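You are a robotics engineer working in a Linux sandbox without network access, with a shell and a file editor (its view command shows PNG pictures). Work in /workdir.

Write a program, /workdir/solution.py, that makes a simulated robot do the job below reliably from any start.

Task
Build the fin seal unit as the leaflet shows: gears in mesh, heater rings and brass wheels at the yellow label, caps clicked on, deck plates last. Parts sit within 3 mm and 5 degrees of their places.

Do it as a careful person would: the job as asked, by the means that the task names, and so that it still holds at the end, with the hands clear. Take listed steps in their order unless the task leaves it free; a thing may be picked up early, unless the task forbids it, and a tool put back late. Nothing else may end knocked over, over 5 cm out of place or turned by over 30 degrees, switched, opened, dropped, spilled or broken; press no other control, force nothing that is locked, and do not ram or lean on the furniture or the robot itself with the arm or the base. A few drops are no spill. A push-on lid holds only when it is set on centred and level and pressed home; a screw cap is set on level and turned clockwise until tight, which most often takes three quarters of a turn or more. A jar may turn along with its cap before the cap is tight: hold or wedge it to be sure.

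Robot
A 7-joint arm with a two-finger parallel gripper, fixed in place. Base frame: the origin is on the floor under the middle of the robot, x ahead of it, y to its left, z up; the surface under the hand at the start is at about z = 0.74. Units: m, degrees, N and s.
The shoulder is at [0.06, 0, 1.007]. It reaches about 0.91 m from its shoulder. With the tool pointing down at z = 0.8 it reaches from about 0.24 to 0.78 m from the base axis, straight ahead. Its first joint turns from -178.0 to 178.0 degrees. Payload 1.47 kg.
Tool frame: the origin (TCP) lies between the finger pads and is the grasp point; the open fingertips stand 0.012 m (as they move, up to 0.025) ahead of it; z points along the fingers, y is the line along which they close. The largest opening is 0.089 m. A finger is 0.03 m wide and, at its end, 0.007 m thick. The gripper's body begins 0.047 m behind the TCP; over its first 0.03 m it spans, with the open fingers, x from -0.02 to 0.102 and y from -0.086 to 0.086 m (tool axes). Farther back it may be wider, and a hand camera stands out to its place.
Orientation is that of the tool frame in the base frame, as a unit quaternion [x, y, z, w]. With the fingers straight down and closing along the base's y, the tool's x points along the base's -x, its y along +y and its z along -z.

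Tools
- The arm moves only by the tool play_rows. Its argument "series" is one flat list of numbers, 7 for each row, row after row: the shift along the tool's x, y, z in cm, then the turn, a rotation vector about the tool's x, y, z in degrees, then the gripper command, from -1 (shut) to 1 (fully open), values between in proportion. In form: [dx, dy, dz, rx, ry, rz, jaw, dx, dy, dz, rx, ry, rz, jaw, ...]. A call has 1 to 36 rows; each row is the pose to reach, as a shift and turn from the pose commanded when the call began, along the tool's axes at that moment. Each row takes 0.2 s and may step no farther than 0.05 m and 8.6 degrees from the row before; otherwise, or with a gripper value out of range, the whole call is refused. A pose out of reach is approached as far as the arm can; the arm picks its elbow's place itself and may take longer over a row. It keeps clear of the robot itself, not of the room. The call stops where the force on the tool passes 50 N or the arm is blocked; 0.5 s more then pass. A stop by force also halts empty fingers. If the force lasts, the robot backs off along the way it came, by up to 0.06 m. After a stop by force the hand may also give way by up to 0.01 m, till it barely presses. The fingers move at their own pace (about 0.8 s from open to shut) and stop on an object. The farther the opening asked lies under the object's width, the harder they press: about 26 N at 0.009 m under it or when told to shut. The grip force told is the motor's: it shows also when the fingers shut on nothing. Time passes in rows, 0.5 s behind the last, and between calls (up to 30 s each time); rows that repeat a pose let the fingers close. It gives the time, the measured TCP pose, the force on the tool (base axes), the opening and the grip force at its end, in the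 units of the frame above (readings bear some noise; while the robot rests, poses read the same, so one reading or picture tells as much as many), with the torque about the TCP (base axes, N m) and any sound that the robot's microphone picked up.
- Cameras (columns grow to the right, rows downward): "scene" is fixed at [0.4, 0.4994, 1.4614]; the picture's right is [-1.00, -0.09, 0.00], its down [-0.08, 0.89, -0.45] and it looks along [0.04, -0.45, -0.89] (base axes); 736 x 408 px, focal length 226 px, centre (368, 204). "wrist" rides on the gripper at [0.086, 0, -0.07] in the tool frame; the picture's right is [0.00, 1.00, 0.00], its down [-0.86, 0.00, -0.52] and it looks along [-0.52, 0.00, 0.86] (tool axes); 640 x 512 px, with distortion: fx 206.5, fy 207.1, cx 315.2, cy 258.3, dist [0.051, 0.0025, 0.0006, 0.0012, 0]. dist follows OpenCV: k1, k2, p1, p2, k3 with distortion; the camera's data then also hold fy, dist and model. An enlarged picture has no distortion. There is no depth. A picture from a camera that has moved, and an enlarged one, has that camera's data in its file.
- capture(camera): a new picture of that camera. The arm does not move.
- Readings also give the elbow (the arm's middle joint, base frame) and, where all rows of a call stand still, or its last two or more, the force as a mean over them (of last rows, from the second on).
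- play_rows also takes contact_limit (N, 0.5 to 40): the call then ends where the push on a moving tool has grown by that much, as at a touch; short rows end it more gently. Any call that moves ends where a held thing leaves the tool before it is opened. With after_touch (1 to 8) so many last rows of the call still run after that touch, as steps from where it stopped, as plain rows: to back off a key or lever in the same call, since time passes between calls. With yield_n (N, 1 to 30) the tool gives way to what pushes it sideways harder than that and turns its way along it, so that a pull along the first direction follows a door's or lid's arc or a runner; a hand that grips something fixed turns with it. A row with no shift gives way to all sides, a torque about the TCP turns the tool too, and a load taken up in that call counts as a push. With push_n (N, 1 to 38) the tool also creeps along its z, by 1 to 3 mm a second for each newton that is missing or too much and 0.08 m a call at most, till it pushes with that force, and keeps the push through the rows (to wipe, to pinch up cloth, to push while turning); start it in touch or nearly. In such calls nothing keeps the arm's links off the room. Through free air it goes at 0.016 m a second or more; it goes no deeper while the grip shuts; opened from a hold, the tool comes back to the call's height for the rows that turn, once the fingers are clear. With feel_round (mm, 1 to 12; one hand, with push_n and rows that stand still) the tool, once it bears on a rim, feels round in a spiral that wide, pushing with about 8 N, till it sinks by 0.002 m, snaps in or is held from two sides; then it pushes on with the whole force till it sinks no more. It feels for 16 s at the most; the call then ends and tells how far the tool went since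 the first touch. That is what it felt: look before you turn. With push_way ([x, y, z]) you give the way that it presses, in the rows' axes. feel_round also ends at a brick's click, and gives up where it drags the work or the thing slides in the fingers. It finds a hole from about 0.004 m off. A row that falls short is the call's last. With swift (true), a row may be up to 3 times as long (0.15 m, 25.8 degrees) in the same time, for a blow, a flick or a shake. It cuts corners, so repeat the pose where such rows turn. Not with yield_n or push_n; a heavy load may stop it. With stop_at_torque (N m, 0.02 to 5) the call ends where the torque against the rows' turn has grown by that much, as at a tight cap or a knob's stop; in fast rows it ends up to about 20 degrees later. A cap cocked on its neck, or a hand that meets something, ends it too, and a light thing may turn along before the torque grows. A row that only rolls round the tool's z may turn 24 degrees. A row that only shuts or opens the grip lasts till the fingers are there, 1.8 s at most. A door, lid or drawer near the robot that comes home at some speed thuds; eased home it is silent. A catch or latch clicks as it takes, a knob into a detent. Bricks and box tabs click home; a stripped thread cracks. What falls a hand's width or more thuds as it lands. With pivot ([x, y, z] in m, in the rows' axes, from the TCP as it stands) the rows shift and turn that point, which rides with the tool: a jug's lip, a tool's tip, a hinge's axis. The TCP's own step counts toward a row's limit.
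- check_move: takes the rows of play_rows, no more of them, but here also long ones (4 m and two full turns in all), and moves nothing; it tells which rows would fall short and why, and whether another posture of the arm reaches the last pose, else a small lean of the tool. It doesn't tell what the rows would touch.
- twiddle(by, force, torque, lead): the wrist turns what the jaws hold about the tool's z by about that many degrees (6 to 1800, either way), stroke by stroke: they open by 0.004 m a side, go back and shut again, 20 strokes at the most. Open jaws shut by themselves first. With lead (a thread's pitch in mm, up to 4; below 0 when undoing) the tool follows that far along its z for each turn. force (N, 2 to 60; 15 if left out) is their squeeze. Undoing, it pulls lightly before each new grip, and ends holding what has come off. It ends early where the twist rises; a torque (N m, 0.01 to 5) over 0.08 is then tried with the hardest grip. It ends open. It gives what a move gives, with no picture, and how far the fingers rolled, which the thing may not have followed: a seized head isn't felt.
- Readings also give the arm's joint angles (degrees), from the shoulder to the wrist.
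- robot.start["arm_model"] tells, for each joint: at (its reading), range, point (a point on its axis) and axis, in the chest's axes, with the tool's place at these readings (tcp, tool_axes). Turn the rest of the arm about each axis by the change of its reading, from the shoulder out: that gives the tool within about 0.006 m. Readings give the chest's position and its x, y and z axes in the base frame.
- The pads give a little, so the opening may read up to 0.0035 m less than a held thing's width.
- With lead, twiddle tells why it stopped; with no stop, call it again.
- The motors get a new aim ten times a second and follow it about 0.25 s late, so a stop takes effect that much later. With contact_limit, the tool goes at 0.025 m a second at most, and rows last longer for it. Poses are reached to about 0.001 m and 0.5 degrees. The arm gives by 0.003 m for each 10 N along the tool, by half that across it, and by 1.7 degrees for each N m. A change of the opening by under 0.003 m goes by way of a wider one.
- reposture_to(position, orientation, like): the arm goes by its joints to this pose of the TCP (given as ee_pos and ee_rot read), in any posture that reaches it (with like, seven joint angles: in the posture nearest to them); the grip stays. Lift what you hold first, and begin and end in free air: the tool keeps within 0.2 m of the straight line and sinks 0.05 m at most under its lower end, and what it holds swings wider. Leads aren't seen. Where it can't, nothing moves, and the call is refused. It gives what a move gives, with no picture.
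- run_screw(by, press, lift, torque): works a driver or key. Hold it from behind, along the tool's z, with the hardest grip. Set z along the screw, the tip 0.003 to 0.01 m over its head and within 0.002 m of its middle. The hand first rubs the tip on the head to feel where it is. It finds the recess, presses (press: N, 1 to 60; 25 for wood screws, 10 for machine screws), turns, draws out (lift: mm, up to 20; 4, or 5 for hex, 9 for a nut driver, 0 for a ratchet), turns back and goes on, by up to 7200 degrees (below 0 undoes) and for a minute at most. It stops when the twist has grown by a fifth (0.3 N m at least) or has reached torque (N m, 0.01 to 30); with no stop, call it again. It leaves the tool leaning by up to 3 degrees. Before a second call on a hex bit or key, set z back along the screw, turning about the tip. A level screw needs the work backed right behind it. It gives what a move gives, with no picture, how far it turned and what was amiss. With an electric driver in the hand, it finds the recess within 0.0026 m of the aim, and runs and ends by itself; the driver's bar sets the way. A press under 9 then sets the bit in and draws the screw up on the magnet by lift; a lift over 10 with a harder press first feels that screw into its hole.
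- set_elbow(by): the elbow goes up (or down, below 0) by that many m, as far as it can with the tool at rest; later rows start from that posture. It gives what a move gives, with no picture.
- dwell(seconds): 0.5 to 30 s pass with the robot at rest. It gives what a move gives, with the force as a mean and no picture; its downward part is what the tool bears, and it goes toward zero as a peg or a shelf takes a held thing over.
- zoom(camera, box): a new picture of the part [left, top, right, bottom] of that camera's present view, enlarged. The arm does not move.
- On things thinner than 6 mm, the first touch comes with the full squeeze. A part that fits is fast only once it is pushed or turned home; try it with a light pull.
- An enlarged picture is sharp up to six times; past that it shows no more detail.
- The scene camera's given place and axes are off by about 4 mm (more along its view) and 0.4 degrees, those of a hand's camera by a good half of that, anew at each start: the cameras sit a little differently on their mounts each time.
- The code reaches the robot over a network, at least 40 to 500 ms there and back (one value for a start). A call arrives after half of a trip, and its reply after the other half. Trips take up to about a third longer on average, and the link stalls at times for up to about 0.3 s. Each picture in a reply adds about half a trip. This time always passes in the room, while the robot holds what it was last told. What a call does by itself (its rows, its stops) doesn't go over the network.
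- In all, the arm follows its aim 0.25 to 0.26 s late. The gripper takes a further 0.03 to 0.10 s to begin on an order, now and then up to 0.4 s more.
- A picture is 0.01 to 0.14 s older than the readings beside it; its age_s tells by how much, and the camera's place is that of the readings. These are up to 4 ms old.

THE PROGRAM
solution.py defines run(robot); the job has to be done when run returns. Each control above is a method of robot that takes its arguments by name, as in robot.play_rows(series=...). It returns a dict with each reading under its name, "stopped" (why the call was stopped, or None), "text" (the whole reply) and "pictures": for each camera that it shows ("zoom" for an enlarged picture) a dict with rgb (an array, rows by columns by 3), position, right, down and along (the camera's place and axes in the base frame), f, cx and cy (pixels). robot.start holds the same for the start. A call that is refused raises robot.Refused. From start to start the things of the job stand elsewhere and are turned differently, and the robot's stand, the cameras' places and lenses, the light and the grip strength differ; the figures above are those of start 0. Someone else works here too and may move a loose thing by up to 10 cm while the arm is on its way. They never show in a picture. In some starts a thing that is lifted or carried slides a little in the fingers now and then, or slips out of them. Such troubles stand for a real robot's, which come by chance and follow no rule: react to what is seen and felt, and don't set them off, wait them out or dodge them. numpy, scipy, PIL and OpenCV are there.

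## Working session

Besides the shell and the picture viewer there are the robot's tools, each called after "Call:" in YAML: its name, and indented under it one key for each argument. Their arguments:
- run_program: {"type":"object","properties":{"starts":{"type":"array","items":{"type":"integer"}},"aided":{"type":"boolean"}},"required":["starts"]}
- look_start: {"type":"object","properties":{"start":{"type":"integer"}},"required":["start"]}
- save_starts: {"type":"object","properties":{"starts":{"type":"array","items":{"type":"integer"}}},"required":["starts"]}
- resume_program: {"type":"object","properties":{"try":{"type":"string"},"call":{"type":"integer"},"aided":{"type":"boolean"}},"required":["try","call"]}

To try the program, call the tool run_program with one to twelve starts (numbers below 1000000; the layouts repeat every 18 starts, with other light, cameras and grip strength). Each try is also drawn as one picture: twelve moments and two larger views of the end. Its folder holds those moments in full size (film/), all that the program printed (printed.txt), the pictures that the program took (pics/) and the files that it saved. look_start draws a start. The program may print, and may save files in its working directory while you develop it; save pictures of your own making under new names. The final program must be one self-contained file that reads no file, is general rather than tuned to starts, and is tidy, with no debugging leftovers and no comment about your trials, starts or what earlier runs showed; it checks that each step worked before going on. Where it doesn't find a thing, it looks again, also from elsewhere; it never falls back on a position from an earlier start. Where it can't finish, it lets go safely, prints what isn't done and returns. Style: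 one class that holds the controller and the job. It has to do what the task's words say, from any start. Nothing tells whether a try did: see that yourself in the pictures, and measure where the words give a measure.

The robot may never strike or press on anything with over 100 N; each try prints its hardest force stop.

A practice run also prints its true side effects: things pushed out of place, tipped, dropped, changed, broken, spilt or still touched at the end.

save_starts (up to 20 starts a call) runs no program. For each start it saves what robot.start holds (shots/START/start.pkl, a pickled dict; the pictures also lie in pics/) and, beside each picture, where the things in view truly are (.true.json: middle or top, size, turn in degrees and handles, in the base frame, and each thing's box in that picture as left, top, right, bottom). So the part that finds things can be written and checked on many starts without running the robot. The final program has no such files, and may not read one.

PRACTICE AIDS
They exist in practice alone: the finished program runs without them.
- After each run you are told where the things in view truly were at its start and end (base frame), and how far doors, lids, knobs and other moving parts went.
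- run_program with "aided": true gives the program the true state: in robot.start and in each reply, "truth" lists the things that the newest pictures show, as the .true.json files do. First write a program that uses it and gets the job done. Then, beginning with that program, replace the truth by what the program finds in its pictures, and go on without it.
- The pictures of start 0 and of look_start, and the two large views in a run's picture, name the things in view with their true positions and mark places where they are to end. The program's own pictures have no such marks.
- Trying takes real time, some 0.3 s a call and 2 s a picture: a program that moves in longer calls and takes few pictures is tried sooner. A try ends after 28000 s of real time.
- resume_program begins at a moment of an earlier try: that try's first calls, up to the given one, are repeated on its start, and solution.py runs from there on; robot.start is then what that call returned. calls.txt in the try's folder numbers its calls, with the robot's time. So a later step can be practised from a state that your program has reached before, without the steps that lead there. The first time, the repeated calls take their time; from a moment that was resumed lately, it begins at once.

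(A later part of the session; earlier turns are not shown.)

```bash
cd /workdir && sed -n 520,940p dev/src.py
```

```text
        usual = np.median(rgb[..., 1][plain][::7]) if plain.any() else 120.0
        plain, window = plain.astype(np.float32), (int(0.07 / step) | 1,) * 2
        light = (rgb[..., 1] * (cv2.blur(plain, window) + 0.02)
                 / (cv2.blur(plain * rgb[..., 1], window) + 0.02 * usual))
        ramp = self.ramp
        dull = ramp(abs(red + 0.04), 0.2, 0.14) * ramp(yellow, -0.45, -0.35) * ramp(yellow, 0.2, 0.1)
        glare = ramp(light, 1.3, 1.5)
        grey = np.maximum(ramp(yellow, -0.04, -0.09), glare) * dull
        tan = ramp(abs(red), 0.08, 0.05) * ramp(abs(yellow), 0.09, 0.055)
        gold = ramp(yellow, 0.25, 0.5) * ramp(red, -0.25, -0.15)
        maps = {"seen": 1.0, "light": np.log(light + 0.05), "table": tan * (1 - glare),
                "base": ramp(red, 0.1, 0.25) * (1 - gold), "label": gold,
                "steel gear": grey * ramp(light, 1.0, 0.8),
                "idler": tan * ramp(light, 0.95, 1.15),
                "heater ring": grey * ramp(light, 0.8, 1.1),
                "spacer": grey,
                "brass wheel": np.maximum(gold, 0.9 * glare),
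                "green wheel": ramp(red, -0.12, -0.3) * ramp(yellow, -0.25, -0.1),
                "cap": ramp(yellow, -0.4, -0.6),
                "deck plate": grey * ramp(light, 0.55, 0.8)}
        return {name: (m * seen).astype(np.float32) for name, m in maps.items()}

    # ---------------------------------------------------------------- finding things

    def round_parts(self, view, centre, half):
        """The round parts that lie on the table within half of the centre."""
        step, corner = 1.25 * MM, np.asarray(centre[:2]) - half
        maps = self.top_view(view, corner, int(2 * half / step), step, self.table + 0.012)
        foot, above = view["position"][:2], view["position"][2] - self.table
        reach = np.hypot(*np.mgrid[-28:29, -28:29]) * step
        found = []
        for name, kind in KINDS.items():
            if not kind.band:
                continue
            face = (reach >= kind.band[0]) & (reach <= kind.band[1])
            rim = (reach >= kind.radius + MM) & (reach <= kind.radius + 6 * MM)
            match = cv2.filter2D(maps[name], -1, (face / face.sum() - rim / rim.sum()).astype(np.float32))
            peaks = (match == cv2.dilate(match, np.ones((9, 9), np.uint8))) & (match > 0.25)
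            for cell in np.argwhere(peaks)[:, ::-1]:
                xy = corner + cell * step
                wall = (foot - xy) * (kind.floor or kind.height) / above
                score = self.likeness(maps, name, cell, step, wall)
                on_post = self.covers("base", self.base, xy + (foot - xy) * (POST_TOP - 0.012) / above)
                if score > (0.7 if on_post else 0.4):
                    xy = xy - (foot - xy) * (0.012 - 0.8 * (kind.floor or kind.height)) / above
                    found.append({"name": name, "frame": self.flat(xy), "score": score})
        return found

    def likeness(self, maps, name, cell, step, wall):
        """How much the spot looks like that part, standing free; wall is where its side shows."""
        kind = KINDS[name]
        angles = np.arange(96) * 2 * np.pi / 96
        spokes = np.c_[np.cos(angles), np.sin(angles)]

        def ring(layer, inner, outer, shift=0.0):
            radii = np.linspace(inner, outer, 4)[:, None, None]
            return self.sample(maps[layer], cell + (radii * spokes + shift) / step).mean(0)

        beyond = kind.radius + 3.5 * MM, kind.radius + 7 * MM, np.outer(spokes @ wall > 0, wall)
        free = (ring("seen", *beyond) - ring("deck plate" if name == "idler" else name, *beyond)).mean()
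        shape = 0.0 if name == "idler" else free ** 3
        if kind.teeth:
            wave = np.exp(1j * kind.teeth * angles)
            teeth = max(abs((ring(layer, kind.root + MM, kind.radius - MM, np.array(shift)) * wave).mean())
                        for shift in itertools.product((-1.5 * MM, 0, 1.5 * MM), repeat=2)
                        for layer in (name, "light"))
            shape = max(shape, free * self.ramp(teeth, 0.04, 0.1))
        score = float(shape * ring(name, *kind.band).mean() * self.ramp(ring("table", *beyond).mean(), 0.15, 0.6))
        return max(score, 0) ** 0.5 if name == "idler" else score

    def oblongs(self, layer, corner, half_size):
        """The places where a map shows a filled rectangle of that size, best first."""
        x, y = np.meshgrid(*[np.arange(-40, 41) * MAP_STEP] * 2)
        best, turns = np.zeros_like(layer), np.zeros_like(layer)
        for turn in np.arange(0, 180, 2.5):
            c, s = np.cos(np.radians(turn)), np.sin(np.radians(turn))
            out = np.maximum(abs(c * x + s * y) - half_size[0], abs(c * y - s * x) - half_size[1])
            inside = self.ramp(out, MAP_STEP / 2, -MAP_STEP / 2)
            rim = self.ramp(out, 3.5 * MAP_STEP, 2.5 * MAP_STEP) - inside
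            match = cv2.filter2D(layer, -1, inside / inside.sum() - rim / rim.sum())
            turns[match > best] = turn
            best = np.maximum(best, match)
        peaks = (best == cv2.dilate(best, np.ones((15, 15), np.uint8))) & (best > 0.4)
        return sorted(({"frame": self.flat(corner + MAP_STEP * np.array([col, row]), turns[row, col]),
                        "score": float(best[row, col])} for row, col in np.argwhere(peaks)),
                      key=lambda thing: -thing["score"])

    def plates(self, views, metal, corner):
        """The deck plates that lie on the table, each measured in the nearest picture that shows all of it."""
        name, found = "deck plate", []
        for thing in self.oblongs(metal, corner, PLATE_HALF):
            outline = self.place(thing["frame"], self.rectangle(*[(-h, h) for h in PLATE_HALF], 0, 0.03)[:, :3])
            whole = [view for view in views if self.sample(self.past_hand(view), self.project(view, outline)).mean() > 0.85]
            if thing["score"] > 0.55 and whole:
                view = min(whole, key=lambda view: np.linalg.norm(view["position"] - thing["frame"].pos))
                frame, share = self.measure(view, name, thing["frame"])
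                if share > 0.6:
                    found.append({"name": name, "frame": frame, "score": thing["score"]})
        return found

    def find_base(self, red, gold):
        """The red plate, turned so that the yellow label lies where it should."""
        for thing in self.oblongs(red, self.map_corner, BASE_HALF):
            spots = np.array([[x, y, 0] for x in np.linspace(*LABELS[1], 8) for y in np.linspace(-0.07, -0.05, 5)])
            frames = [Frame(thing["frame"].pos, self.spin(turn) * thing["frame"].rot) for turn in (0, 180)]
            label = [self.on_map(gold, self.place(frame, spots)).mean() for frame in frames]
            self.note("base", thing["score"], thing["frame"].pos * 1000, np.array(label))  #D
            if max(label) > 0.05 + 2 * min(label):
                return frames[int(np.argmax(label))]
        return None

    def find_leaflet(self, paper):
        """Points on the leaflet's face, which leans back from the edge that it stands on."""
        block = np.ones((5, 5), np.uint8)
        paper = cv2.morphologyEx(cv2.morphologyEx(paper.astype(np.uint8), cv2.MORPH_CLOSE, block), cv2.MORPH_OPEN, block)
        sides = []
        for contour in cv2.findContours(paper, cv2.RETR_EXTERNAL, cv2.CHAIN_APPROX_NONE)[0]:
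            if cv2.contourArea(contour) * MAP_STEP ** 2 > 0.015:
                hull = self.map_corner + MAP_STEP * cv2.approxPolyDP(cv2.convexHull(contour), 3, True)[:, 0]
                sides += [(a, b) for a, b in zip(hull, np.roll(hull, -1, 0)) if self.polar((a + b) / 2)[0] > 0.5]
        if sides:
            a, b = max(sides, key=lambda side: self.wrap(self.polar(side[0])[1] - self.polar(side[1])[1]))
            back = self.spin(90).apply(np.r_[b - a, 0]) / np.linalg.norm(b - a)
            self.note("leaflet", a * 1000, b * 1000, back)  #D
            self.leaflet = np.array([np.r_[a + s * (b - a), self.table] + h * (UP + 0.55 * back)
                                     for s in np.linspace(0, 1, 30) for h in np.linspace(0, 0.27, 19)])

    def covers(self, name, frame, xy):
        """Whether the point lies on the base or the part."""
        x, y, _ = np.abs(self.spin(-self.yaw(frame.rot)).apply(np.r_[xy[:2] - frame.pos[:2], 0]))
        half = {"base": BASE_HALF, "deck plate": PLATE_HALF}.get(name)
        if half:
            return x < half[0] + 5 * MM and y < half[1] + 5 * MM
        return np.hypot(x, y) < KINDS[name].radius + 7 * MM

    def remember(self, found):
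        """Adds sightings to the list of loose parts; of two at one place, the larger and clearer stays."""
        kept = []
        for part in sorted(found + self.loose,
                           key=lambda p: (not p.get("stray"), -p["score"] - 10 * KINDS[p["name"]].radius)):
            xy = part["frame"].pos
            on_table = self.polar(xy)[0] < 0.95 and self.on_map(self.tabletop, xy[None])[0] > 0.5
            taken = [("base", self.base)] + [(other["name"], other["frame"]) for other in kept if not other.get("stray")]
            if part.get("stray") or on_table and not any(self.covers(*thing, xy) for thing in taken) and all(
                    np.linalg.norm(self.middle(part) - self.middle(other)) > 0.012 for other in kept):
                kept.append(part)
        self.loose = kept

    def forget(self, part):
        self.loose = [other for other in self.loose if other is not part]

    def on_map(self, layer, points):
        return self.sample(layer, (points[:, :2] - self.map_corner) / MAP_STEP)

    def survey(self, with_base=False):
        """Sweeps the hand's camera over the table, each time along another way, and maps it."""
        views, (side, radius) = [], next(self.sweeps)

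        def view_at(bearing):
            goal = Frame(self.around(radius, bearing, self.table + 0.34), self.downward(bearing + 90 * side))
            self.posture(goal)
            corners = [self.place(goal, [x, y, 0.34]) for x in (-0.3, 0.26) for y in (-0.45, 0.45)]
            views.append(self.look(np.array(corners), 230 if self.held else 285))
            beyond = [self.around(r, bearing + way * a, 0) for r in np.arange(0.35, 0.88, 0.03) for a in (8, 12, 16)]
            return self.on_map(self.table_maps(views[-1])["table"], np.array(beyond)).mean() > 0.12

        self.rise_clear()
        first = self.polar(self.aim.pos)[1]
        if self.aim.pos[2] < self.table + 0.2:
            self.travel(Frame(self.around(radius, first, self.table + 0.3), self.downward(first + 90 * side)))
        for way, bearing in ((1, first), (-1, first - 22)):
            while view_at(bearing) and abs(bearing) < 135:
                bearing += 22 * way
        self.digest(views, with_base)
        return views

    def table_maps(self, view):
        return self.top_view(view, self.map_corner, MAP_SIZE, MAP_STEP, self.table + 0.008)

    def map_cells(self, z):
        return np.dstack([*np.meshgrid(*[np.arange(MAP_SIZE)] * 2), np.ones((MAP_SIZE, MAP_SIZE))]) @ self.plane(
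            self.map_corner, MAP_STEP, z)[:3].T

    def digest(self, views, with_base=False):
        """Joins the views of a sweep into one map and finds the things on it."""
        cells, maps = self.map_cells(self.table)[..., :2], [self.table_maps(view) for view in views]
        nearest = np.argmin([np.linalg.norm(cells - view["position"][:2], axis=2) + 9 * (1 - layers["seen"])
                             for view, layers in zip(views, maps)], axis=0)
        ever = {name: np.max([layers[name] for layers in maps], axis=0) for name in maps[0]}
        bare = (np.choose(nearest, [layers["table"] for layers in maps]) > 0.5).astype(np.uint8)
        wide = cv2.findNonZero(cv2.morphologyEx(bare, cv2.MORPH_OPEN, np.ones((9, 9), np.uint8)))
        if wide is None:
            raise Trouble("the table is not in view")
        self.bare, self.tabletop = bare, cv2.fillConvexPoly(0 * self.tabletop, cv2.convexHull(wide), 1)
        if with_base:
            red = np.maximum(ever["base"], ever["label"]) * (1 - ever["table"])
            self.base = self.find_base(red, ever["label"]) or self.base
        if self.base is None:
            return
        plates = self.plates(views, np.choose(nearest, [layers["deck plate"] for layers in maps]), self.map_corner)
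        paper = (ever["heater ring"] + ever["base"] > 0.5) & (ever["table"] < 0.5)
        for frame, half in [(self.base, BASE_HALF)] + [(plate["frame"], PLATE_HALF) for plate in plates]:
            inside = np.abs(self.local(frame, np.c_[cells.reshape(-1, 2), np.zeros(MAP_SIZE ** 2)])[:, :2])
            paper &= (inside > np.add(half, 0.012)).any(1).reshape(paper.shape)
        if not len(self.leaflet):
            self.find_leaflet(paper)
        self.remember(plates + [part for view in views for part in self.round_parts(view, view["position"], 0.42)])
        self.note("map", [(p["name"][:5], round(p["score"], 2), *np.round(p["frame"].pos[:2] * 1000).astype(int).tolist()) for p in self.loose])  #D

    # ---------------------------------------------------------------- measuring by edges

    def edges(self, name, eye):
        """The edges of a thing that a camera at eye (in the thing's frame) can see."""
        if name == "base":
            edges = [self.rectangle((-0.12484, 0.12484), (-0.06773, 0.06773), 0.0151, 8 * MM)]
            edges += [self.rectangle(xs, LABEL_Y, 0.0178, 5 * MM) for xs in LABELS]
            for sx, sy in itertools.product((-1, 1), repeat=2):
                edges += [self.rectangle(np.multiply(sx, POST_X), np.multiply(sy, POST_Y), POST_TOP, 3 * MM),
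                          self.circle(sx * HOT[1][0], sy * HOT[1][1], SHAFT_TOP, 4.06 * MM, 12)]
            return np.vstack(edges)
        kind = KINDS[name]
        if name == "deck plate":
            length = (-PLATE_HALF[0], PLATE_HALF[0])
            sheet = self.rectangle(length, (-PLATE_HALF[1], 0.0123), kind.floor, 3 * MM)
            return np.vstack([sheet[sheet[:, 1] < 0.012], self.rectangle(length, RAIL_Y, kind.height, 3 * MM)]
                             + [self.circle(x, HOLE_Y, kind.floor, HOLE_RADIUS) for x in (-PIN[0], PIN[0])])
        edges = [self.circle(0, 0, kind.height, r, int(24 + 2000 * r)) for r in kind.rims]
        if kind.teeth:
            edges.append(self.teeth_edges(kind, eye))
        else:
            foot = self.circle(0, 0, 0.5 * MM, kind.radius, int(24 + 1000 * kind.radius))
            edges.append(foot[np.einsum("ij,ij->i", foot[:, :2], eye[:2] - foot[:, :2]) > 0.02 * kind.radius])
        return np.vstack(edges)

    def teeth_edges(self, kind, eye):
        """The upper and lower edges of a gear's teeth, where they stand against the background."""
        depths, widths = np.array([4.1, 2.1, 0.8, 0]) * MM, np.array([1.55, 1.5, 1.0, 0.6]) * MM
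        tooth = [[kind.radius - d, side * w, 0, side, -slope, 0]
                 for d, w, slope in zip(depths, widths, (0, 0.2, 0.45)) for side in (-1, 1)]
        tooth = np.array(tooth + [[kind.radius, 0, 0, 0, -1, 0]], float)
        gap = self.spin(180 / kind.teeth)
        tooth = np.vstack([tooth, np.r_[gap.apply([kind.root, 0, 0]), gap.apply([0, -1, 0])]])
        ring = np.vstack([np.hstack([turn.apply(tooth[:, :3]), turn.apply(tooth[:, 3:])])
                          for turn in (self.spin(360 * i / kind.teeth) for i in range(kind.teeth))])
        edges = np.vstack([ring, ring + [0, 0, kind.floor, 0, 0, 0]])
        outside = edges[:, :3] + 0.3 * MM * np.cross(UP, edges[:, 3:])
        heights = np.r_[np.linspace(0, kind.floor, 8), np.linspace(kind.floor, kind.height, 5)][:, None, None]
        rays = outside + (eye - outside) * (heights - outside[:, 2:]) / (eye[2] - outside[:, 2:])
        radius = np.hypot(rays[..., 0], rays[..., 1])
        aside = radius * np.abs(self.wrap(np.arctan2(rays[..., 1], rays[..., 0]), 2 * np.pi / kind.teeth))
        solid = (radius < kind.root) | (aside < np.interp(radius, kind.radius - depths, widths, right=-1))
        solid[8:] = radius[8:] < kind.grip / 2
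        return edges[~solid.any(0)]

    def visible(self, view, name, frame):
        """The edges of a thing that lie in the picture and are not behind the fingers."""
        edges = self.edges(name, self.local(frame, view["position"]))
        points = self.place(frame, edges[:, :3])
        uv = self.project(view, points)
        shown = ((uv > 6) & (uv < np.subtract(view["rgb"].shape[1::-1], 6))).all(1)
        eye = self.local(view["tool"], view["position"])
        way = self.local(view["tool"], points) - eye
        for x in (0.015, 0.0, -0.015):
            share = np.clip((x - eye[0]) / np.minimum(way[:, :1], -1e-6), 0.5, 1)
            crossing = self.place(view["tool"], eye + share * way)
            shown &= self.hand_gaps(view["tool"], view["opening"], crossing)[:, :3].min(1) > 0.8 * MM
        for plate in view["plates"] if name == "base" else []:
            eye, far = self.local(plate, view["position"]), self.local(plate, points)
            for z in (0, KINDS["deck plate"].height):
                crossing = eye + (far - eye) * (z - eye[2]) / (far[:, 2:] - eye[2])
                shown &= (np.abs(crossing[:, :2]) > np.add(PLATE_HALF, MM)).any(1)
        return edges[shown]

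    def normals(self, view, frame, edges):
        """Where the edges lie in the picture, and the directions across them."""
        points = self.place(frame, edges[:, :3])
        uv = self.project(view, points)
        along = self.project(view, points + 1e-4 * frame.rot.apply(edges[:, 3:])) - uv
        return uv, along[:, ::-1] * [-1, 1] / np.linalg.norm(along, axis=1, keepdims=True)

    def strength(self, slopes, uv, normals):
        """How sharply the picture changes across each direction."""
        weights = np.stack([normals[:, 0] ** 2, 2 * normals[:, 0] * normals[:, 1], normals[:, 1] ** 2], 1)
        return np.sqrt(np.maximum((self.sample(slopes, uv) * weights).sum(-1), 0))

    def scale(self, view, frame):
        """Pixels to a metre, at the thing."""
        return view["f"] / ((frame.pos - view["position"]) @ view["axes"][2])

    def best_match(self, view, name, frames, shifts):
        """Of the frames, each moved by each shift, the one whose edges fit the picture best."""
        blur = max(0.7, 0.35 * MM * self.scale(view, frames[0]))
        slopes = cv2.GaussianBlur(view["slopes"], (0, 0), blur)
        best = (-1, None)
        for frame in frames:
            edges = self.visible(view, name, frame)
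            if len(edges) < 12:
                continue
            _, normals = self.normals(view, frame, edges)
            uv = self.project(view, self.place(frame, edges[:, :3]) + shifts[:, None])
            across = self.strength(slopes, uv, normals)
            along = self.strength(slopes, uv, normals[:, ::-1] * [-1, 1])
            scores = ((across - along) / (across + along + 0.02)).mean(1)
            if scores.max() > best[0]:
                best = scores.max(), Frame(frame.pos + shifts[scores.argmax()], frame.rot)
        if best[1] is None:
            raise Trouble(f"the {name} is out of view")
        return best[1]

    def fit(self, views, name, frame, freedom, ranges, axes=None, calibrate=False):
        """Fits a thing's edges to the pictures; gives its frame and the share of edges that agree.

        freedom holds how far it may shift (m) along and turn (degrees) about the axes (its own, if none);
        ranges holds how far from each edge the picture is searched, round by round.
        """
        spread = np.r_[freedom[:3], np.radians(freedom[3:]), [0.006] * 3 * calibrate, [0.004] * 3 * calibrate]
        shown = [self.visible(view, name, frame) for view in views]
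        if sum(map(len, shown)) < 12:
            return frame, 0.0
        mount, x, axes = self.mount, np.zeros(len(spread)), frame.rot if axes is None else axes

        def unpack(x):
            x = x * spread
            moved = Frame(frame.pos + axes.apply(x[:3]), Rotation.from_rotvec(axes.apply(x[3:6])) * frame.rot)
            return moved, mount + x[6:] if calibrate else mount

        def misses(x, matches):
            moved, seat = unpack(x)
            return np.concatenate([((self.project(view, self.place(moved, edges[:, :3]), seat) - uv) * n).sum(1)
                                   for view, edges, (uv, n, _) in zip(views, shown, matches)])

        for reach in ranges:
            moved, self.mount = unpack(x)
            matches = [self.nearest_edges(view, moved, edges, reach) for view, edges in zip(views, shown)]
            clear = np.concatenate([match[2] for match in matches])
            noise = np.concatenate([np.full(len(edges), 0.3 + 0.12 * reach * self.scale(view, moved))
                                    for view, edges in zip(views, shown)])
            for _ in range(4):
                miss = misses(x, matches)
                slope = np.array([misses(x + 1e-3 * e, matches) - miss for e in np.eye(len(x))]).T / 1e-3
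                weight = clear / (noise ** 2 + miss ** 2) / 4
                x -= np.linalg.solve(slope.T * weight @ slope + np.eye(len(x)), slope.T * weight @ miss + x)
        moved, self.mount = unpack(x)
        matches = [self.nearest_edges(view, moved, edges, max(0.7 * MM, ranges[-1]))
                   for view, edges in zip(views, shown)]
        agree = np.abs(misses(x, matches)) < np.maximum(2 * noise, 0.6 * MM * self.scale(views[0], moved))
        return moved, float((agree & np.concatenate([match[2] for match in matches])).mean())

    def nearest_edges(self, view, frame, edges, reach):
        """For each point of a model's edges, the picture's edge beside it and whether there is one."""
        uv, normals = self.normals(view, frame, edges)
        span = max(2.0, reach * self.scale(view, frame))
        steps = np.arange(-span - 0.5, span + 0.75, 0.5)
        across = self.strength(view["slopes"], uv + steps[:, None, None] * normals, normals)
        peaks = (across[1:-1] >= across[2:]) & (across[1:-1] > across[:-2])
        rating = np.sqrt(across[1:-1]) * peaks * np.exp(-(steps[1:-1, None] / span) ** 2)
        at, each = rating.argmax(0) + 1, np.arange(len(uv))
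        before, peak, after = (across[at + i, each] for i in (-1, 0, 1))
        offset = steps[at] + np.clip(0.25 * (before - after) / np.minimum(before - 2 * peak + after, -1e-9), -0.5, 0.5)
        found = uv + offset[:, None] * normals
        along = self.strength(view["slopes"], found, normals[:, ::-1] * [-1, 1])
        return found, normals, (rating.max(0) > 0) & (peak > 0.012) & (peak > 1.5 * along)

    @staticmethod
    def grid(reach, step):
        span = np.arange(-reach, reach + step / 2, step)
        return np.array([[x, y, 0] for x in span for y in span])

    def measure(self, view, name, frame):
        """The exact frame of a level part that lies within a few millimetres of the given one."""
        kind = KINDS[name]
        if name == "deck plate":
            turns = np.add.outer([0, 180], np.arange(-2.5, 2.6, 0.5)).ravel()
            shifts = self.grid(8 * MM, 0.8 * MM)
        else:
            turns = np.arange(9) * 40 / kind.teeth if kind.teeth else [0]
            shifts = self.grid(5 * MM, 0.5 * MM)
        frame = self.best_match(view, name, [Frame(frame.pos, self.spin(t) * frame.rot) for t in turns], shifts)
        turn = 3.0 if len(turns) > 1 else 0.0
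        return self.fit([view], name, frame, (2 * MM, 2 * MM, 0, 0, 0, turn), (1.0 * MM, 0.7 * MM, 0.5 * MM))

    def span(self, name, frame, margin):
        """Points round a thing, for a picture that takes it in."""
        points = self.surface(name)
        return self.place(frame, points[:, :3] + margin * points[:, 3:] * [1, 1, 0])

    def overlook(self, point, heading, tilt, distance, above=0.34):
        """The pose from which the hand's camera sees the point that far above the picture's middle."""
        rot = self.downward(heading, tilt)
        sight = self.eye_axes.T @ [0, -above, np.sqrt(1 - above ** 2)]
        return self.in_reach(Frame(point - rot.apply(self.eye + distance * sight), rot))

    def measure_base(self):
        """Views the base from all sides. The first time, that also gives the table and the camera's seat."""
        views, bearing, first = [], self.polar(self.base.pos)[1], not self.mount.any()
        for turn, tilt in ((140, 0), (70, 28), (0, 0), (-70, 28), (-140, 0)):
            self.travel(self.overlook(self.base.pos + 0.04 * UP, bearing + turn, tilt, 0.27))
            views.append(self.look(self.span("base", self.base, 0.015), 230 if self.held else 290))
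        turned = [Frame(self.base.pos, self.spin(t) * self.base.rot) for t in np.arange(-3, 3.1, 0.5)]
        frame = self.best_match(views[2], "base", turned, self.grid(12 * MM, MM))
        for ranges in ((6, 6, 4), (3, 2, 1.5, 1, 1)):
            frame, share = self.fit(views, "base", frame, (0.01, 0.01, 0.01 * first, 0, 0, 3),
                                    np.multiply(ranges, MM), calibrate=first)
        self.note("calibrated", share, frame.pos * 1000, self.yaw(frame.rot), np.degrees(self.mount[:3]), self.mount[3:] * 1000)  #D
        if share > 0.5:
            self.base, self.table = frame, frame.pos[2]
        elif first:
            self.mount = np.zeros(6)
        return share > 0.5

    def locate_base(self):
        """Measures the base where it is thought to be; if it is not there, searches for it."""
        if self.base is not None and self.measure_base():
            return
        for _ in SWEEPS:
            views = self.survey(with_base=True)
            if self.base is not None and self.measure_base():
                # The camera's seat is known now, so the same pictures give truer places.
                self.loose = [part for part in self.loose if part.get("stray")]
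                self.digest(views)
                return
```

```bash
cd /workdir && sed -n 940,1340p dev/src.py
```

```text
                return
        raise Trouble("the base was not found")

    # ---------------------------------------------------------------- finding a part that lies anyhow

    def silhouette(self, view, points, margin):
        """A mask of the picture over a convex thing."""
        mask = np.zeros(view["rgb"].shape[:2], np.float32)
        hull = cv2.convexHull(np.clip(self.project(view, points), -9999, 9999).astype(np.int32))
        cv2.fillConvexPoly(mask, hull, 1)
        return cv2.polylines(mask, [hull], True, 1, int(1 + 2 * margin * view["f"] / 0.3))

    def evidence(self, view, name, things):
        """For each pixel, how much it speaks for a part of that kind that is none of the known things."""
        maps = self.colours(view["rgb"], self.past_hand(view) > 0.5, 0.3 / view["f"])
        like, shiny = maps[name], name in SHINY
        matrix = self.camera(view) @ self.plane(self.map_corner, MAP_STEP, self.table)
        explained = 1 - cv2.warpPerspective(self.tabletop, matrix, like.shape[::-1])
        if len(self.leaflet):
            explained = np.maximum(explained, self.silhouette(view, self.leaflet, 6 * MM))
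        for thing, frame in things:
            for outline, low, high in self.solids(thing, 4 * MM):
                points = self.place(frame, np.vstack([outline[:, :3] + z * UP for z in (low, high)]))
                mask = self.silhouette(view, points, 1.5 * MM)
                if thing == "base" and not low:
                    like = np.maximum(like, (name == "idler") * maps["table"] * self.silhouette(view, points, 0))
                elif thing == "steel gear" and shiny:
                    explained = np.maximum(explained, mask * cv2.dilate(maps[thing], np.ones((5, 5))))
                elif thing == name or shiny or (maps[name] * mask).sum() > 0.2 * mask.sum():
                    explained = np.maximum(explained, mask)
        against = 0.15 if shiny else 0.3 + 0.5 * np.maximum(maps["table"], maps["base"])
        view["evidence"], view["seen"] = (like * (1 - explained) - against * (maps["seen"] - like)), maps["seen"]
        view["depth"] = self.depth(view, np.vstack([self.shell(*thing, 2 * MM) for thing in things]))

    def depth(self, view, points):
        """For each pixel, how far off the nearest of the points is."""
        depth, away = np.ones(view["rgb"].shape[:2], np.float32), (points - view["position"]) @ view["axes"][2]
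        col, row = np.clip(self.project(view, points).round(), 0, np.subtract(depth.shape[::-1], 1)).astype(int).T
        np.minimum.at(depth, (row, col), away)
        return cv2.erode(depth, np.ones((int(0.01 * view["f"]) | 1,) * 2, np.uint8))

    def pattern(self, name):
        """A part's coloured points and its edges, about its middle.

        An edge is a point, its direction, the normals of its two sides and whether it is sharp.
        """
        kind = KINDS[name]
        spacing, top = min(kind.radius / 4, 0.009), kind.floor or kind.height
        points, edges = self.surface(name, spacing).copy(), []

        def add(line, one, other, sharp=1):
            edges.append(np.hstack([line, 0 * line[:, :3] + one, 0 * line[:, :3] + other, 0 * line[:, :1] + sharp]))

        for outline, low, high in self.solids(name, spacing)[bool(kind.teeth):]:
            out = np.cross(outline[:, 3:], UP)
            for z, normal in ((high, UP), (low, -UP))[:2 - bool(low)]:
                add(outline + [0, 0, z, 0, 0, 0], out, normal)
            for z in np.linspace(low, high, 5)[1:4] if kind.band else ():
                add(np.c_[outline[:, :3] + z * UP, 0 * out + UP],
                    *(self.spin(turn / len(out)).apply(out) for turn in (-180, 180)), sharp=0)
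        for z, normal in ((top, UP), (0, -UP)):
            for turn, side in itertools.product(range(kind.teeth), (-1, 1)):
                flank = np.array([[kind.radius - 2.1 * MM, side * 1.5 * MM, z], [1, -0.2 * side, 0]])
                add(self.spin(360 * turn / kind.teeth).apply(flank).reshape(1, 6), normal, normal)
            for x in () if kind.band else (-PIN[0], PIN[0]):
                add(self.circle(x, HOLE_Y, z, HOLE_RADIUS, 20), normal, normal)
        if kind.band:
            for radius in kind.rims[1:]:
                add(self.circle(0, 0, kind.height, radius, 16), UP, UP)
            for radius in kind.rims[1:] or (BORE,):
                add(self.circle(0, 0, 0, radius, 16), -UP, -UP)
            radius = np.hypot(points[:, 0], points[:, 1])
            points[:, :2] *= np.minimum((kind.root or 1) / (radius[:, None] + 1e-9), 1)
            covered = (points[:, 2] == kind.floor) & (points[:, 5] > 0) & (radius < kind.grip / 2)
            points = points[(points[:, 5] == 0) | (radius >= kind.band[0]) & (radius <= kind.band[1] + MM) & ~covered]
        edges = np.vstack(edges)
        points[:, 2] -= top / 2
        edges[:, 2] -= top / 2
        return points.astype(np.float32), edges.astype(np.float32), top / 2

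    def agreement(self, views, pattern, places, turns):
        """For each of many poses, how well the pictures show the part's colour and its edges there."""
        (points, edges, half), colour, outline = pattern, 0.0, 0.0
        for view in views:
            camera = self.camera(view)
            matrix = (camera[:, :3] @ turns).transpose(0, 2, 1).astype(np.float32)
            origin = (places @ camera[:, :3].T + camera[:, 3])[:, None].astype(np.float32)
            eye = np.einsum("nij,ni->nj", turns, view["position"] - places).astype(np.float32)
            eye /= np.linalg.norm(eye, axis=1, keepdims=True)
            highest = np.where(eye[:, 2:] > -0.3, 1, half + 0.1 * MM)
            seen = points[:, :3] @ matrix + origin
            facing = np.maximum(eye @ points[:, 3:].T, 0) * (points[:, 2] < highest)
            uv = seen[..., :2] / seen[..., 2:]
            facing *= seen[..., 2] < self.sample(view["depth"], uv) + 5 * MM
            colour += (self.sample(view["evidence"], uv) * facing).mean(1) / 0.28
            seen, way = edges[:, :3] @ matrix + origin, edges[:, 3:6] @ matrix
            uv = seen[..., :2] / seen[..., 2:]
            x, y = np.moveaxis(way[..., :2] - uv * way[..., 2:], 2, 0)
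            one, other = eye @ edges[:, 6:9].T, eye @ edges[:, 9:12].T
            shown = (np.maximum(one, other) > 0) & (np.minimum(one, other) < edges[:, 12]) & (edges[:, 2] < highest)
            xx, xy, yy = np.moveaxis(self.sample(view["soft"], uv), 2, 0)
            along = np.maximum((xx * x * x + 2 * xy * x * y + yy * y * y) / (x * x + y * y + 1e-9), 0)
            across, along = np.sqrt(np.maximum(xx + yy - along, 0)), np.sqrt(along)
            outline += ((across - along) / (across + along + 0.02) * shown).sum(1) / (shown.sum(1) + 1e-9)
        return colour / len(views), outline / len(views)

    def find_pose(self, views, name, places):
        """The part's best pose near any of the places: tries many at random, then betters the best step by step."""
        pattern, random = self.pattern(name), np.random.default_rng(0)
        points, _, half = pattern
        levers = np.sqrt((points[:, :3] ** 2).sum(1, keepdims=True) - points[:, :3] ** 2).max(0)
        angles = random.uniform([-180, -25, -180], [180, 25, 180], (len(places), 3))
        turns = Rotation.from_euler("ZYX", angles, degrees=True).as_matrix()

        def rated(places, turns):
            sunk = self.table - places[:, 2] - (turns[:, 2] @ points[:, :3].T).min(1)
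            colour, outline = self.agreement(views, pattern, places, turns)
            return 0.6 * colour + outline - 50 * np.maximum(sunk - MM, 0)

        def bettered(places, turns, count, largest, smallest):
            for step, size in enumerate(np.geomspace(largest, smallest, 6)):
                for view in views:
                    blur = np.clip(0.5 * size, 0.3 * MM, 1.2 * MM) * view["f"] / 0.3
                    view["soft"] = cv2.GaussianBlur(view["slopes"], (0, 0), blur)
                if step == 0:
                    best = np.argsort(-rated(places, turns))[:count]
                    places, turns = places[best], turns[best]
                noise = random.normal(0, size, (count, 60, 6)) * random.random((count, 60, 1))
                noise[:, 0] = 0
                spins = Rotation.from_rotvec((noise[..., 3:] / levers).reshape(-1, 3)).as_matrix()
                places, turns = (places[:, None] + noise[..., :3]).reshape(-1, 3), np.repeat(turns, 60, 0) @ spins
                best = rated(places, turns).reshape(count, 60).argmax(1) + 60 * np.arange(count)
                places, turns = places[best], turns[best]
            order = np.argsort(-rated(places, turns))
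            return places[order], turns[order]

        places, turns = bettered(places, turns, 24, 6 * MM, 2 * MM)
        rolls = np.c_[180 * random.integers(2, size=4000), random.uniform(-180, 180, 4000)]
        rolled = bettered(places[0] + random.normal(0, KINDS[name].height / 3, (4000, 3)),
                          turns[0] @ Rotation.from_euler("ZX", rolls, degrees=True).as_matrix(), 24, 4 * MM, 1.5 * MM)
        places, turns = np.vstack([places[:4], rolled[0][:8]]), np.vstack([turns[:4], rolled[1][:8]])
        places, turns = bettered(np.vstack([places, places]), np.vstack([turns, turns * [1, -1, -1]]), 24, 3 * MM, MM)
        places, turns = bettered(places, turns, 6, MM, 0.25 * MM)
        colour, outline = self.agreement(views, pattern, places[:1], turns[:1])
        frame = Frame(places[0] - turns[0] @ (half * UP), Rotation.from_matrix(turns[0]))
        return frame, float(colour[0]), float(outline[0])

    def votes(self, views, name, cells):
        """For each point in the room, how well the pictures that show it agree on the part's colour there."""
        total, count = 0.0, 0.0
        for view in views:
            uv, blur = self.project(view, cells), 0.5 * min(KINDS[name].radius, 0.025) * view["f"] / 0.3
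            total += np.sqrt(self.sample(cv2.GaussianBlur(np.maximum(view["evidence"], 0), (0, 0), blur), uv))
            count += self.sample(view["seen"], uv)
        return total / np.maximum(count, min(len(views), 3))

    def any_lying(self, views, name, centre, half):
        """The parts of that kind within half of the centre. One that is not upright on the table is a stray."""
        kind, found = KINDS[name], []
        cells = np.array([self.grid(half, 5 * MM) + np.r_[centre[:2], self.table + z]
                          for z in np.arange(5, 100, 5) * MM])
        for _ in range(4):
            votes = self.votes(views, name, cells)
            if votes.max() < 0.3:
                break
            peak = cells[np.unravel_index(votes.argmax(), votes.shape)]
            odds = (votes ** 6 * (np.linalg.norm(cells - peak, axis=2) < 0.03 + kind.radius)).ravel()
            places = np.random.default_rng(0).choice(cells.reshape(-1, 3), 5000, p=odds / odds.sum())
            frame, colour, outline = self.find_pose(views, name, places)
            if name in REVERSIBLE and frame.rot.apply(UP)[2] < 0:
                frame = self.chain(frame, Frame(kind.height * UP, self.downward(0)))
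            part = {"name": name, "frame": frame, "score": min(1.6 * outline + 0.2 * colour, 1)}
            part["stray"] = (self.lean(frame.rot) > (12 if kind.band else 4)
                             or abs(frame.pos[2] - self.table) > 4 * MM)
            self.note("lying", name, votes.max(), colour, outline, self.middle(part) * 1000, "lean", self.lean(frame.rot), part["stray"])  #D
            part["c"], part["o"], part["v"] = colour, outline, votes.max()  #D
            if outline > (0.25 + 0.05 * (name in SHINY) if colour > 0.15 else 0.5) and all(
                    np.linalg.norm(self.middle(part) - self.middle(other)) > 0.015 for other in found):
                found.append(part)
            for view in views:
                for points in (self.shell(name, frame), self.circle(*peak, 6 * MM)[:, :3]):
                    view["evidence"] = np.minimum(view["evidence"], 1 - self.silhouette(view, points, 2 * MM))
        return [part if part["stray"] else dict(part, frame=self.flat(self.middle(part), self.yaw(part["frame"].rot)))
                for part in found]

    def middle(self, part):
        return self.place(part["frame"], KINDS[part["name"]].height / 2 * UP)

    def hunt(self, name, point, half=0.16):
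        """Looks at a place from four sides and maps it anew; gives the parts of that kind, however they lie."""
        centre, views = np.r_[point[:2], self.table + 0.03], []
        self.opening = FULL_OPENING
        for turn in np.array([135, 45, -45, -135]) * np.copysign(1, self.wrist_turn(self.aim)):
            self.travel(self.overlook(centre, self.polar(centre)[1] + turn, 0, 0.24 + 0.5 * half, 0.1))
            views.append(self.look(self.circle(*centre, half + 0.01)[:, :3], 330))
        self.loose = [part for part in self.loose
                      if part["name"] != name or np.linalg.norm(self.middle(part)[:2] - centre[:2]) > half - 0.02]
        plain = [part for view in views for part in self.round_parts(view, centre, half) if part["score"] > 0.7]
        self.remember([part for part in plain if part["name"] != name])
        self.weigh(views, name)
        found = self.any_lying(views, name, centre, half)
        self.loose = [part for part in self.loose + [part for part in plain if part["name"] == name]
                      if all(np.linalg.norm(self.middle(part) - self.middle(new)) > 0.015 for new in found)]
        self.remember(found)
        return found

    def weigh(self, views, name):
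        """Marks in each view what may be a part of that kind other than those that are known for sure."""
        unsure = [part["frame"] for part in self.loose if part["score"] < 0.7]
        things = [thing for thing in self.things() if not any(thing[1] is frame for frame in unsure)]
        for view in views:
            self.evidence(view, name, things)

    def suspects(self, views, name):
        """The places on the table where a sweep shows the part's colour though no part is known there."""
        self.weigh(views, name)
        cells = self.map_cells(self.table + 0.011)
        votes = np.max([self.votes(views[i:i + 2], name, cells) for i in range(len(views) - 1)], axis=0)
        peaks = (votes == cv2.dilate(votes, np.ones((41, 41), np.uint8))) & (votes > 0.35)
        self.note("suspects", np.c_[votes[peaks], cells[peaks] * 1000])  #D
        return cells[peaks][np.argsort(-votes[peaks])]

    # ---------------------------------------------------------------- picking

    def seat(self, slot):
        return self.chain(self.base, Frame(np.r_[slot.xy, slot.z], self.spin(slot.turn)))

    def grasp(self, name, frame, heading, tilt=0.0):
        """The tool's pose for taking the part, the fingertips' lowest corner just over its floor."""
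        kind, lean = KINDS[name], np.radians(tilt)
        point = self.place(frame, [0, np.mean(RAIL_Y) if name == "deck plate" else 0, 0])
        tip = point + (kind.floor + 3.2 * MM + 0.015 * np.sin(lean)) * UP
        if tilt:
            tip += self.spin(heading).apply([0.0105 * np.cos(lean), 0, 0])
        rot = self.downward(heading, tilt)
        return Frame(tip - self.fingertip(kind.grip) * rot.apply(UP), rot)

    def rate(self, tool, opening, obstacles):
        """How good a pose is to come down to: room for the hand, then an easy posture."""
        turn, room = abs(self.wrist_turn(tool)), np.minimum(self.clearances(tool, opening, obstacles), 0.008)
        return (0.6 * room.min() + 0.4 * room.mean() - (turn > WRIST_TURN)
                - 1e-5 * abs(turn - 90) - 3e-6 * abs(self.wrist_turn(tool) - self.wrist_turn(self.aim)))

    def failed_at(self, point):
        """The tool's poses in the attempts that failed at this place."""
        return [tool for place, tool in self.failures if np.linalg.norm(place[:2] - point[:2]) < 0.015]

    def choose_grasp(self, part):
        """The heading and tilt for taking a part; the hand leans only for what lies far out."""
        name, frame = part["name"], part["frame"]
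        bearing = self.polar(frame.pos)[1]
        if name == "deck plate":
            ways = [(self.yaw(frame.rot) + turn, 0) for turn in (0, 180)]
        else:
            ways = [(bearing + turn, 0) for turn in range(-160, 161, 10)]
            ways += [(bearing + turn, tilt) for turn in range(-30, 31, 10) for tilt in (20, 30, 40, 50)]
        obstacles, opening = self.obstacles(part), KINDS[name].grip + 0.012
        tried = [self.yaw(tool.rot) for tool in self.failed_at(frame.pos)]

        def rating(way):
            (heading, tilt), tool = way, self.grasp(name, frame, *way)
            spare = min(self.spare_reach(tool), self.spare_reach(self.lifted(tool, 0.06)))
            lack = 30 * min(spare, 0) + 0.5 * min(spare - 0.01, 0) * (tilt > 0)
            return (self.rate(tool, opening, obstacles) + lack - 0.006 * (tilt > 0) - 5e-5 * tilt
                    - 0.002 * sum(abs(self.wrap(heading - before)) < 45 for before in tried))

        self.note("grasp way", np.array(max(ways, key=rating)) - [bearing, 0], "rating", 1000 * max(map(rating, ways)), "r", self.polar(frame.pos)[0])  #D
        return max(ways, key=rating)

    def sight(self, frame, half, lowest_row=400):
        """Looks round a place; gives the parts that lie there."""
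        view = self.look(self.place(frame, self.circle(0, 0, 0.01, half)[:, :3]), lowest_row)
        found = self.round_parts(view, frame.pos, half)
        if half > PLATE_HALF[0] + 0.02:
            corner, size = frame.pos[:2] - 0.28, int(0.56 / MAP_STEP)
            maps = self.top_view(view, corner, size, MAP_STEP, self.table + 0.01)
            found += self.plates([view], maps["deck plate"], corner)
        self.note("sight", [(p["name"][:5], round(p["score"], 2), *np.round(p["frame"].pos[:2] * 1000).astype(int).tolist()) for p in found])  #D
        return found

    def searches(self, name):
        """Looks for a missing part ever farther afield, pausing after each look."""
        yield
        if self.failures:
            yield self.hunt(name, self.base.pos)
        for _ in range(2):
            views = self.survey()
            yield
            for point in self.suspects(views, name)[:3]:
                yield self.hunt(name, point, 0.16 if name == "deck plate" else 0.09)

    def find(self, name):
        """The part of that kind to take next, a stray before all others. Any that is missing is looked for."""
        def rank(part):
            return part["score"] - 0.1 * len(self.failed_at(self.middle(part)))

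        needed = sum(slot.name == name for slot in SLOTS[len(self.done):])
        for _ in self.searches(name):
            parts = [part for part in self.loose if part["name"] == name]
            if sum(part["score"] > 0.6 for part in parts) >= needed:
                break
        if not parts:
            raise Trouble(f"no {name} was found")
        return max(parts, key=lambda part: rank(part) + 0.5 * part.get("stray", False))

    def approach(self, part):
        """Brings the hand over the part and sees whether it still lies there; gives it as now seen."""
        name, self.focus = part["name"], part["frame"].pos
        self.opening = FULL_OPENING
        self.travel(self.raised(self.grasp(name, part["frame"], *self.choose_grasp(part))))
        found = self.sight(part["frame"], 0.18 if name == "deck plate" else 0.125)
        self.forget(part)
        self.remember(found)
        same = [other for other in self.loose if other["name"] == name and not other.get("stray") and any(
            seen["name"] == name and self.covers(name, other["frame"], seen["frame"].pos) for seen in found)]
        if not same:
            raise Trouble(f"the {name} is not where it was seen")
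        part = max(same, key=lambda p: p["score"] - 5 * np.linalg.norm(p["frame"].pos - self.focus))
        self.focus = part["frame"].pos
        return part

    def examine(self, part):
        """Measures a loose part in a close picture."""
        name, frame = part["name"], part["frame"]
        view = self.look(self.span(name, frame, 0.011))
        frame, share = self.measure(view, name, frame)
        self.note("measured", name, share, frame.pos * 1000, self.yaw(frame.rot), "moved", (frame.pos - part["frame"].pos) * 1000)  #D
        if share < 0.65:
            raise Trouble(f"the {name} does not lie as it was seen")
        if name == "cap":  #D
            self.note("bore", self.fit([view], "spacer", frame, (0.5 * MM, 0.5 * MM, 0, 0, 0, 0), (0.7 * MM,))[1] - share)  #D
        if name == "cap" and self.fit([view], "spacer", frame, (0.5 * MM, 0.5 * MM, 0, 0, 0, 0), (0.7 * MM,))[1] > share - 0.12:
            raise Trouble("the cap lies upside down")
        part["frame"] = frame

    def pick(self, part):
        """Takes the part from the table; gives the tilt that this needed."""
        part = self.approach(part)
        name, kind = part["name"], KINDS[part["name"]]
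        heading, tilt = self.choose_grasp(part)
        tool = self.grasp(name, part["frame"], heading, tilt)
        self.travel(self.raised(tool))
        self.opening = kind.grip + 0.012
        if not self.play([self.lifted(tool, 0.04)], contact_limit=8):
            raise Trouble(f"something stands over the {name}")
        self.examine(part)
        if name == "deck plate":
            heading += self.wrap(self.yaw(part["frame"].rot) - heading, 180)
        tool = self.grasp(name, part["frame"], heading, tilt)
        self.settle(self.lifted(tool, 0.022), 0.8 * MM)
        if not self.rise(tool.pos[2] - self.measured().pos[2], contact_limit=6):
            raise Trouble(f"the fingers met something beside the {name}")
        self.close_on(part, tool, kind.grip)
        return tilt

    def close_on(self, part, tool, width):
        """Shuts the fingers on the part and makes sure that they have it."""
        self.set_fingers(0.0)
        self.note("gripped", self.state["width"], self.state["grasp_force"], self.state["wrist_force"], self.state["moment"], self.local(self.measured(), tool.pos) * 1000)  #D
        if abs(self.state["width"] - width + MM) > 3 * MM:
            raise Trouble(f"the {part['name']} is not between the fingers")
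        meant = self.chain(self.invert(tool), part["frame"])
        x, _, z = self.local(self.measured(), part["frame"].pos)
        hold = Frame(np.array([x, meant.pos[1], z]), meant.rot)
        self.held = Held(part["name"], hold, hold, width)
        self.forget(part)

    def fetch(self, name):
        """Gets a part of that kind upright into the hand; a stray, or one from far out, is first laid down anew."""
        part = self.find(name)
        for _ in range(8):
            if self.is_awkward(part):
                part = self.rescue(part)
            elif self.pick(part):
                part = self.put_down()
            else:
                return
        raise Trouble(f"the {name} could not be set upright")

    # ---------------------------------------------------------------- picking up a stray

    def is_awkward(self, part):
        """Whether the usual grip won't do: the part is a stray or hemmed in, or that grip has failed on it."""
        name, frame = part["name"], part["frame"]
        if part.get("stray") or len(self.failed_at(self.middle(part))) > 1:
            return True
        tool = self.grasp(name, frame, *self.choose_grasp(part))
        self.note("finger room", 1000 * self.clearances(tool, KINDS[name].grip + 0.012, self.obstacles(part)))  #D
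        return self.clearances(tool, KINDS[name].grip + 0.012, self.obstacles(part))[:2].min() < 1.5 * MM

    def pinches(self, name, frame):
        """The ways to pinch a part, in its own frame: closing direction, width and the points that bear."""
        kind = KINDS[name]
        if name == "deck plate":
            bands = ((kind.grip, np.mean(RAIL_Y), (0.01, kind.height)), (2 * PLATE_HALF[1], 0, (0, kind.floor)))
            return [([0, side, 0], width, np.array([[x, y, z] for x in (-0.008, 0.008) for z in np.linspace(*zs, 3)]))
                    for width, y, zs in bands for side in (-1, 1)]
        top, up = kind.floor or kind.height, frame.rot.inv().apply(UP)
        ways = [(side * UP, top, self.circle(0, 0, top / 2, kind.radius - 3 * MM)[:, :3]) for side in (-1, 1)]
        for width, low, high in {(kind.grip, kind.floor, kind.height), (2 * kind.radius, 0, top)}:
            ways += [(self.spin(np.degrees(np.arctan2(up[1], up[0])) + turn).apply([1, 0, 0]), width,
```

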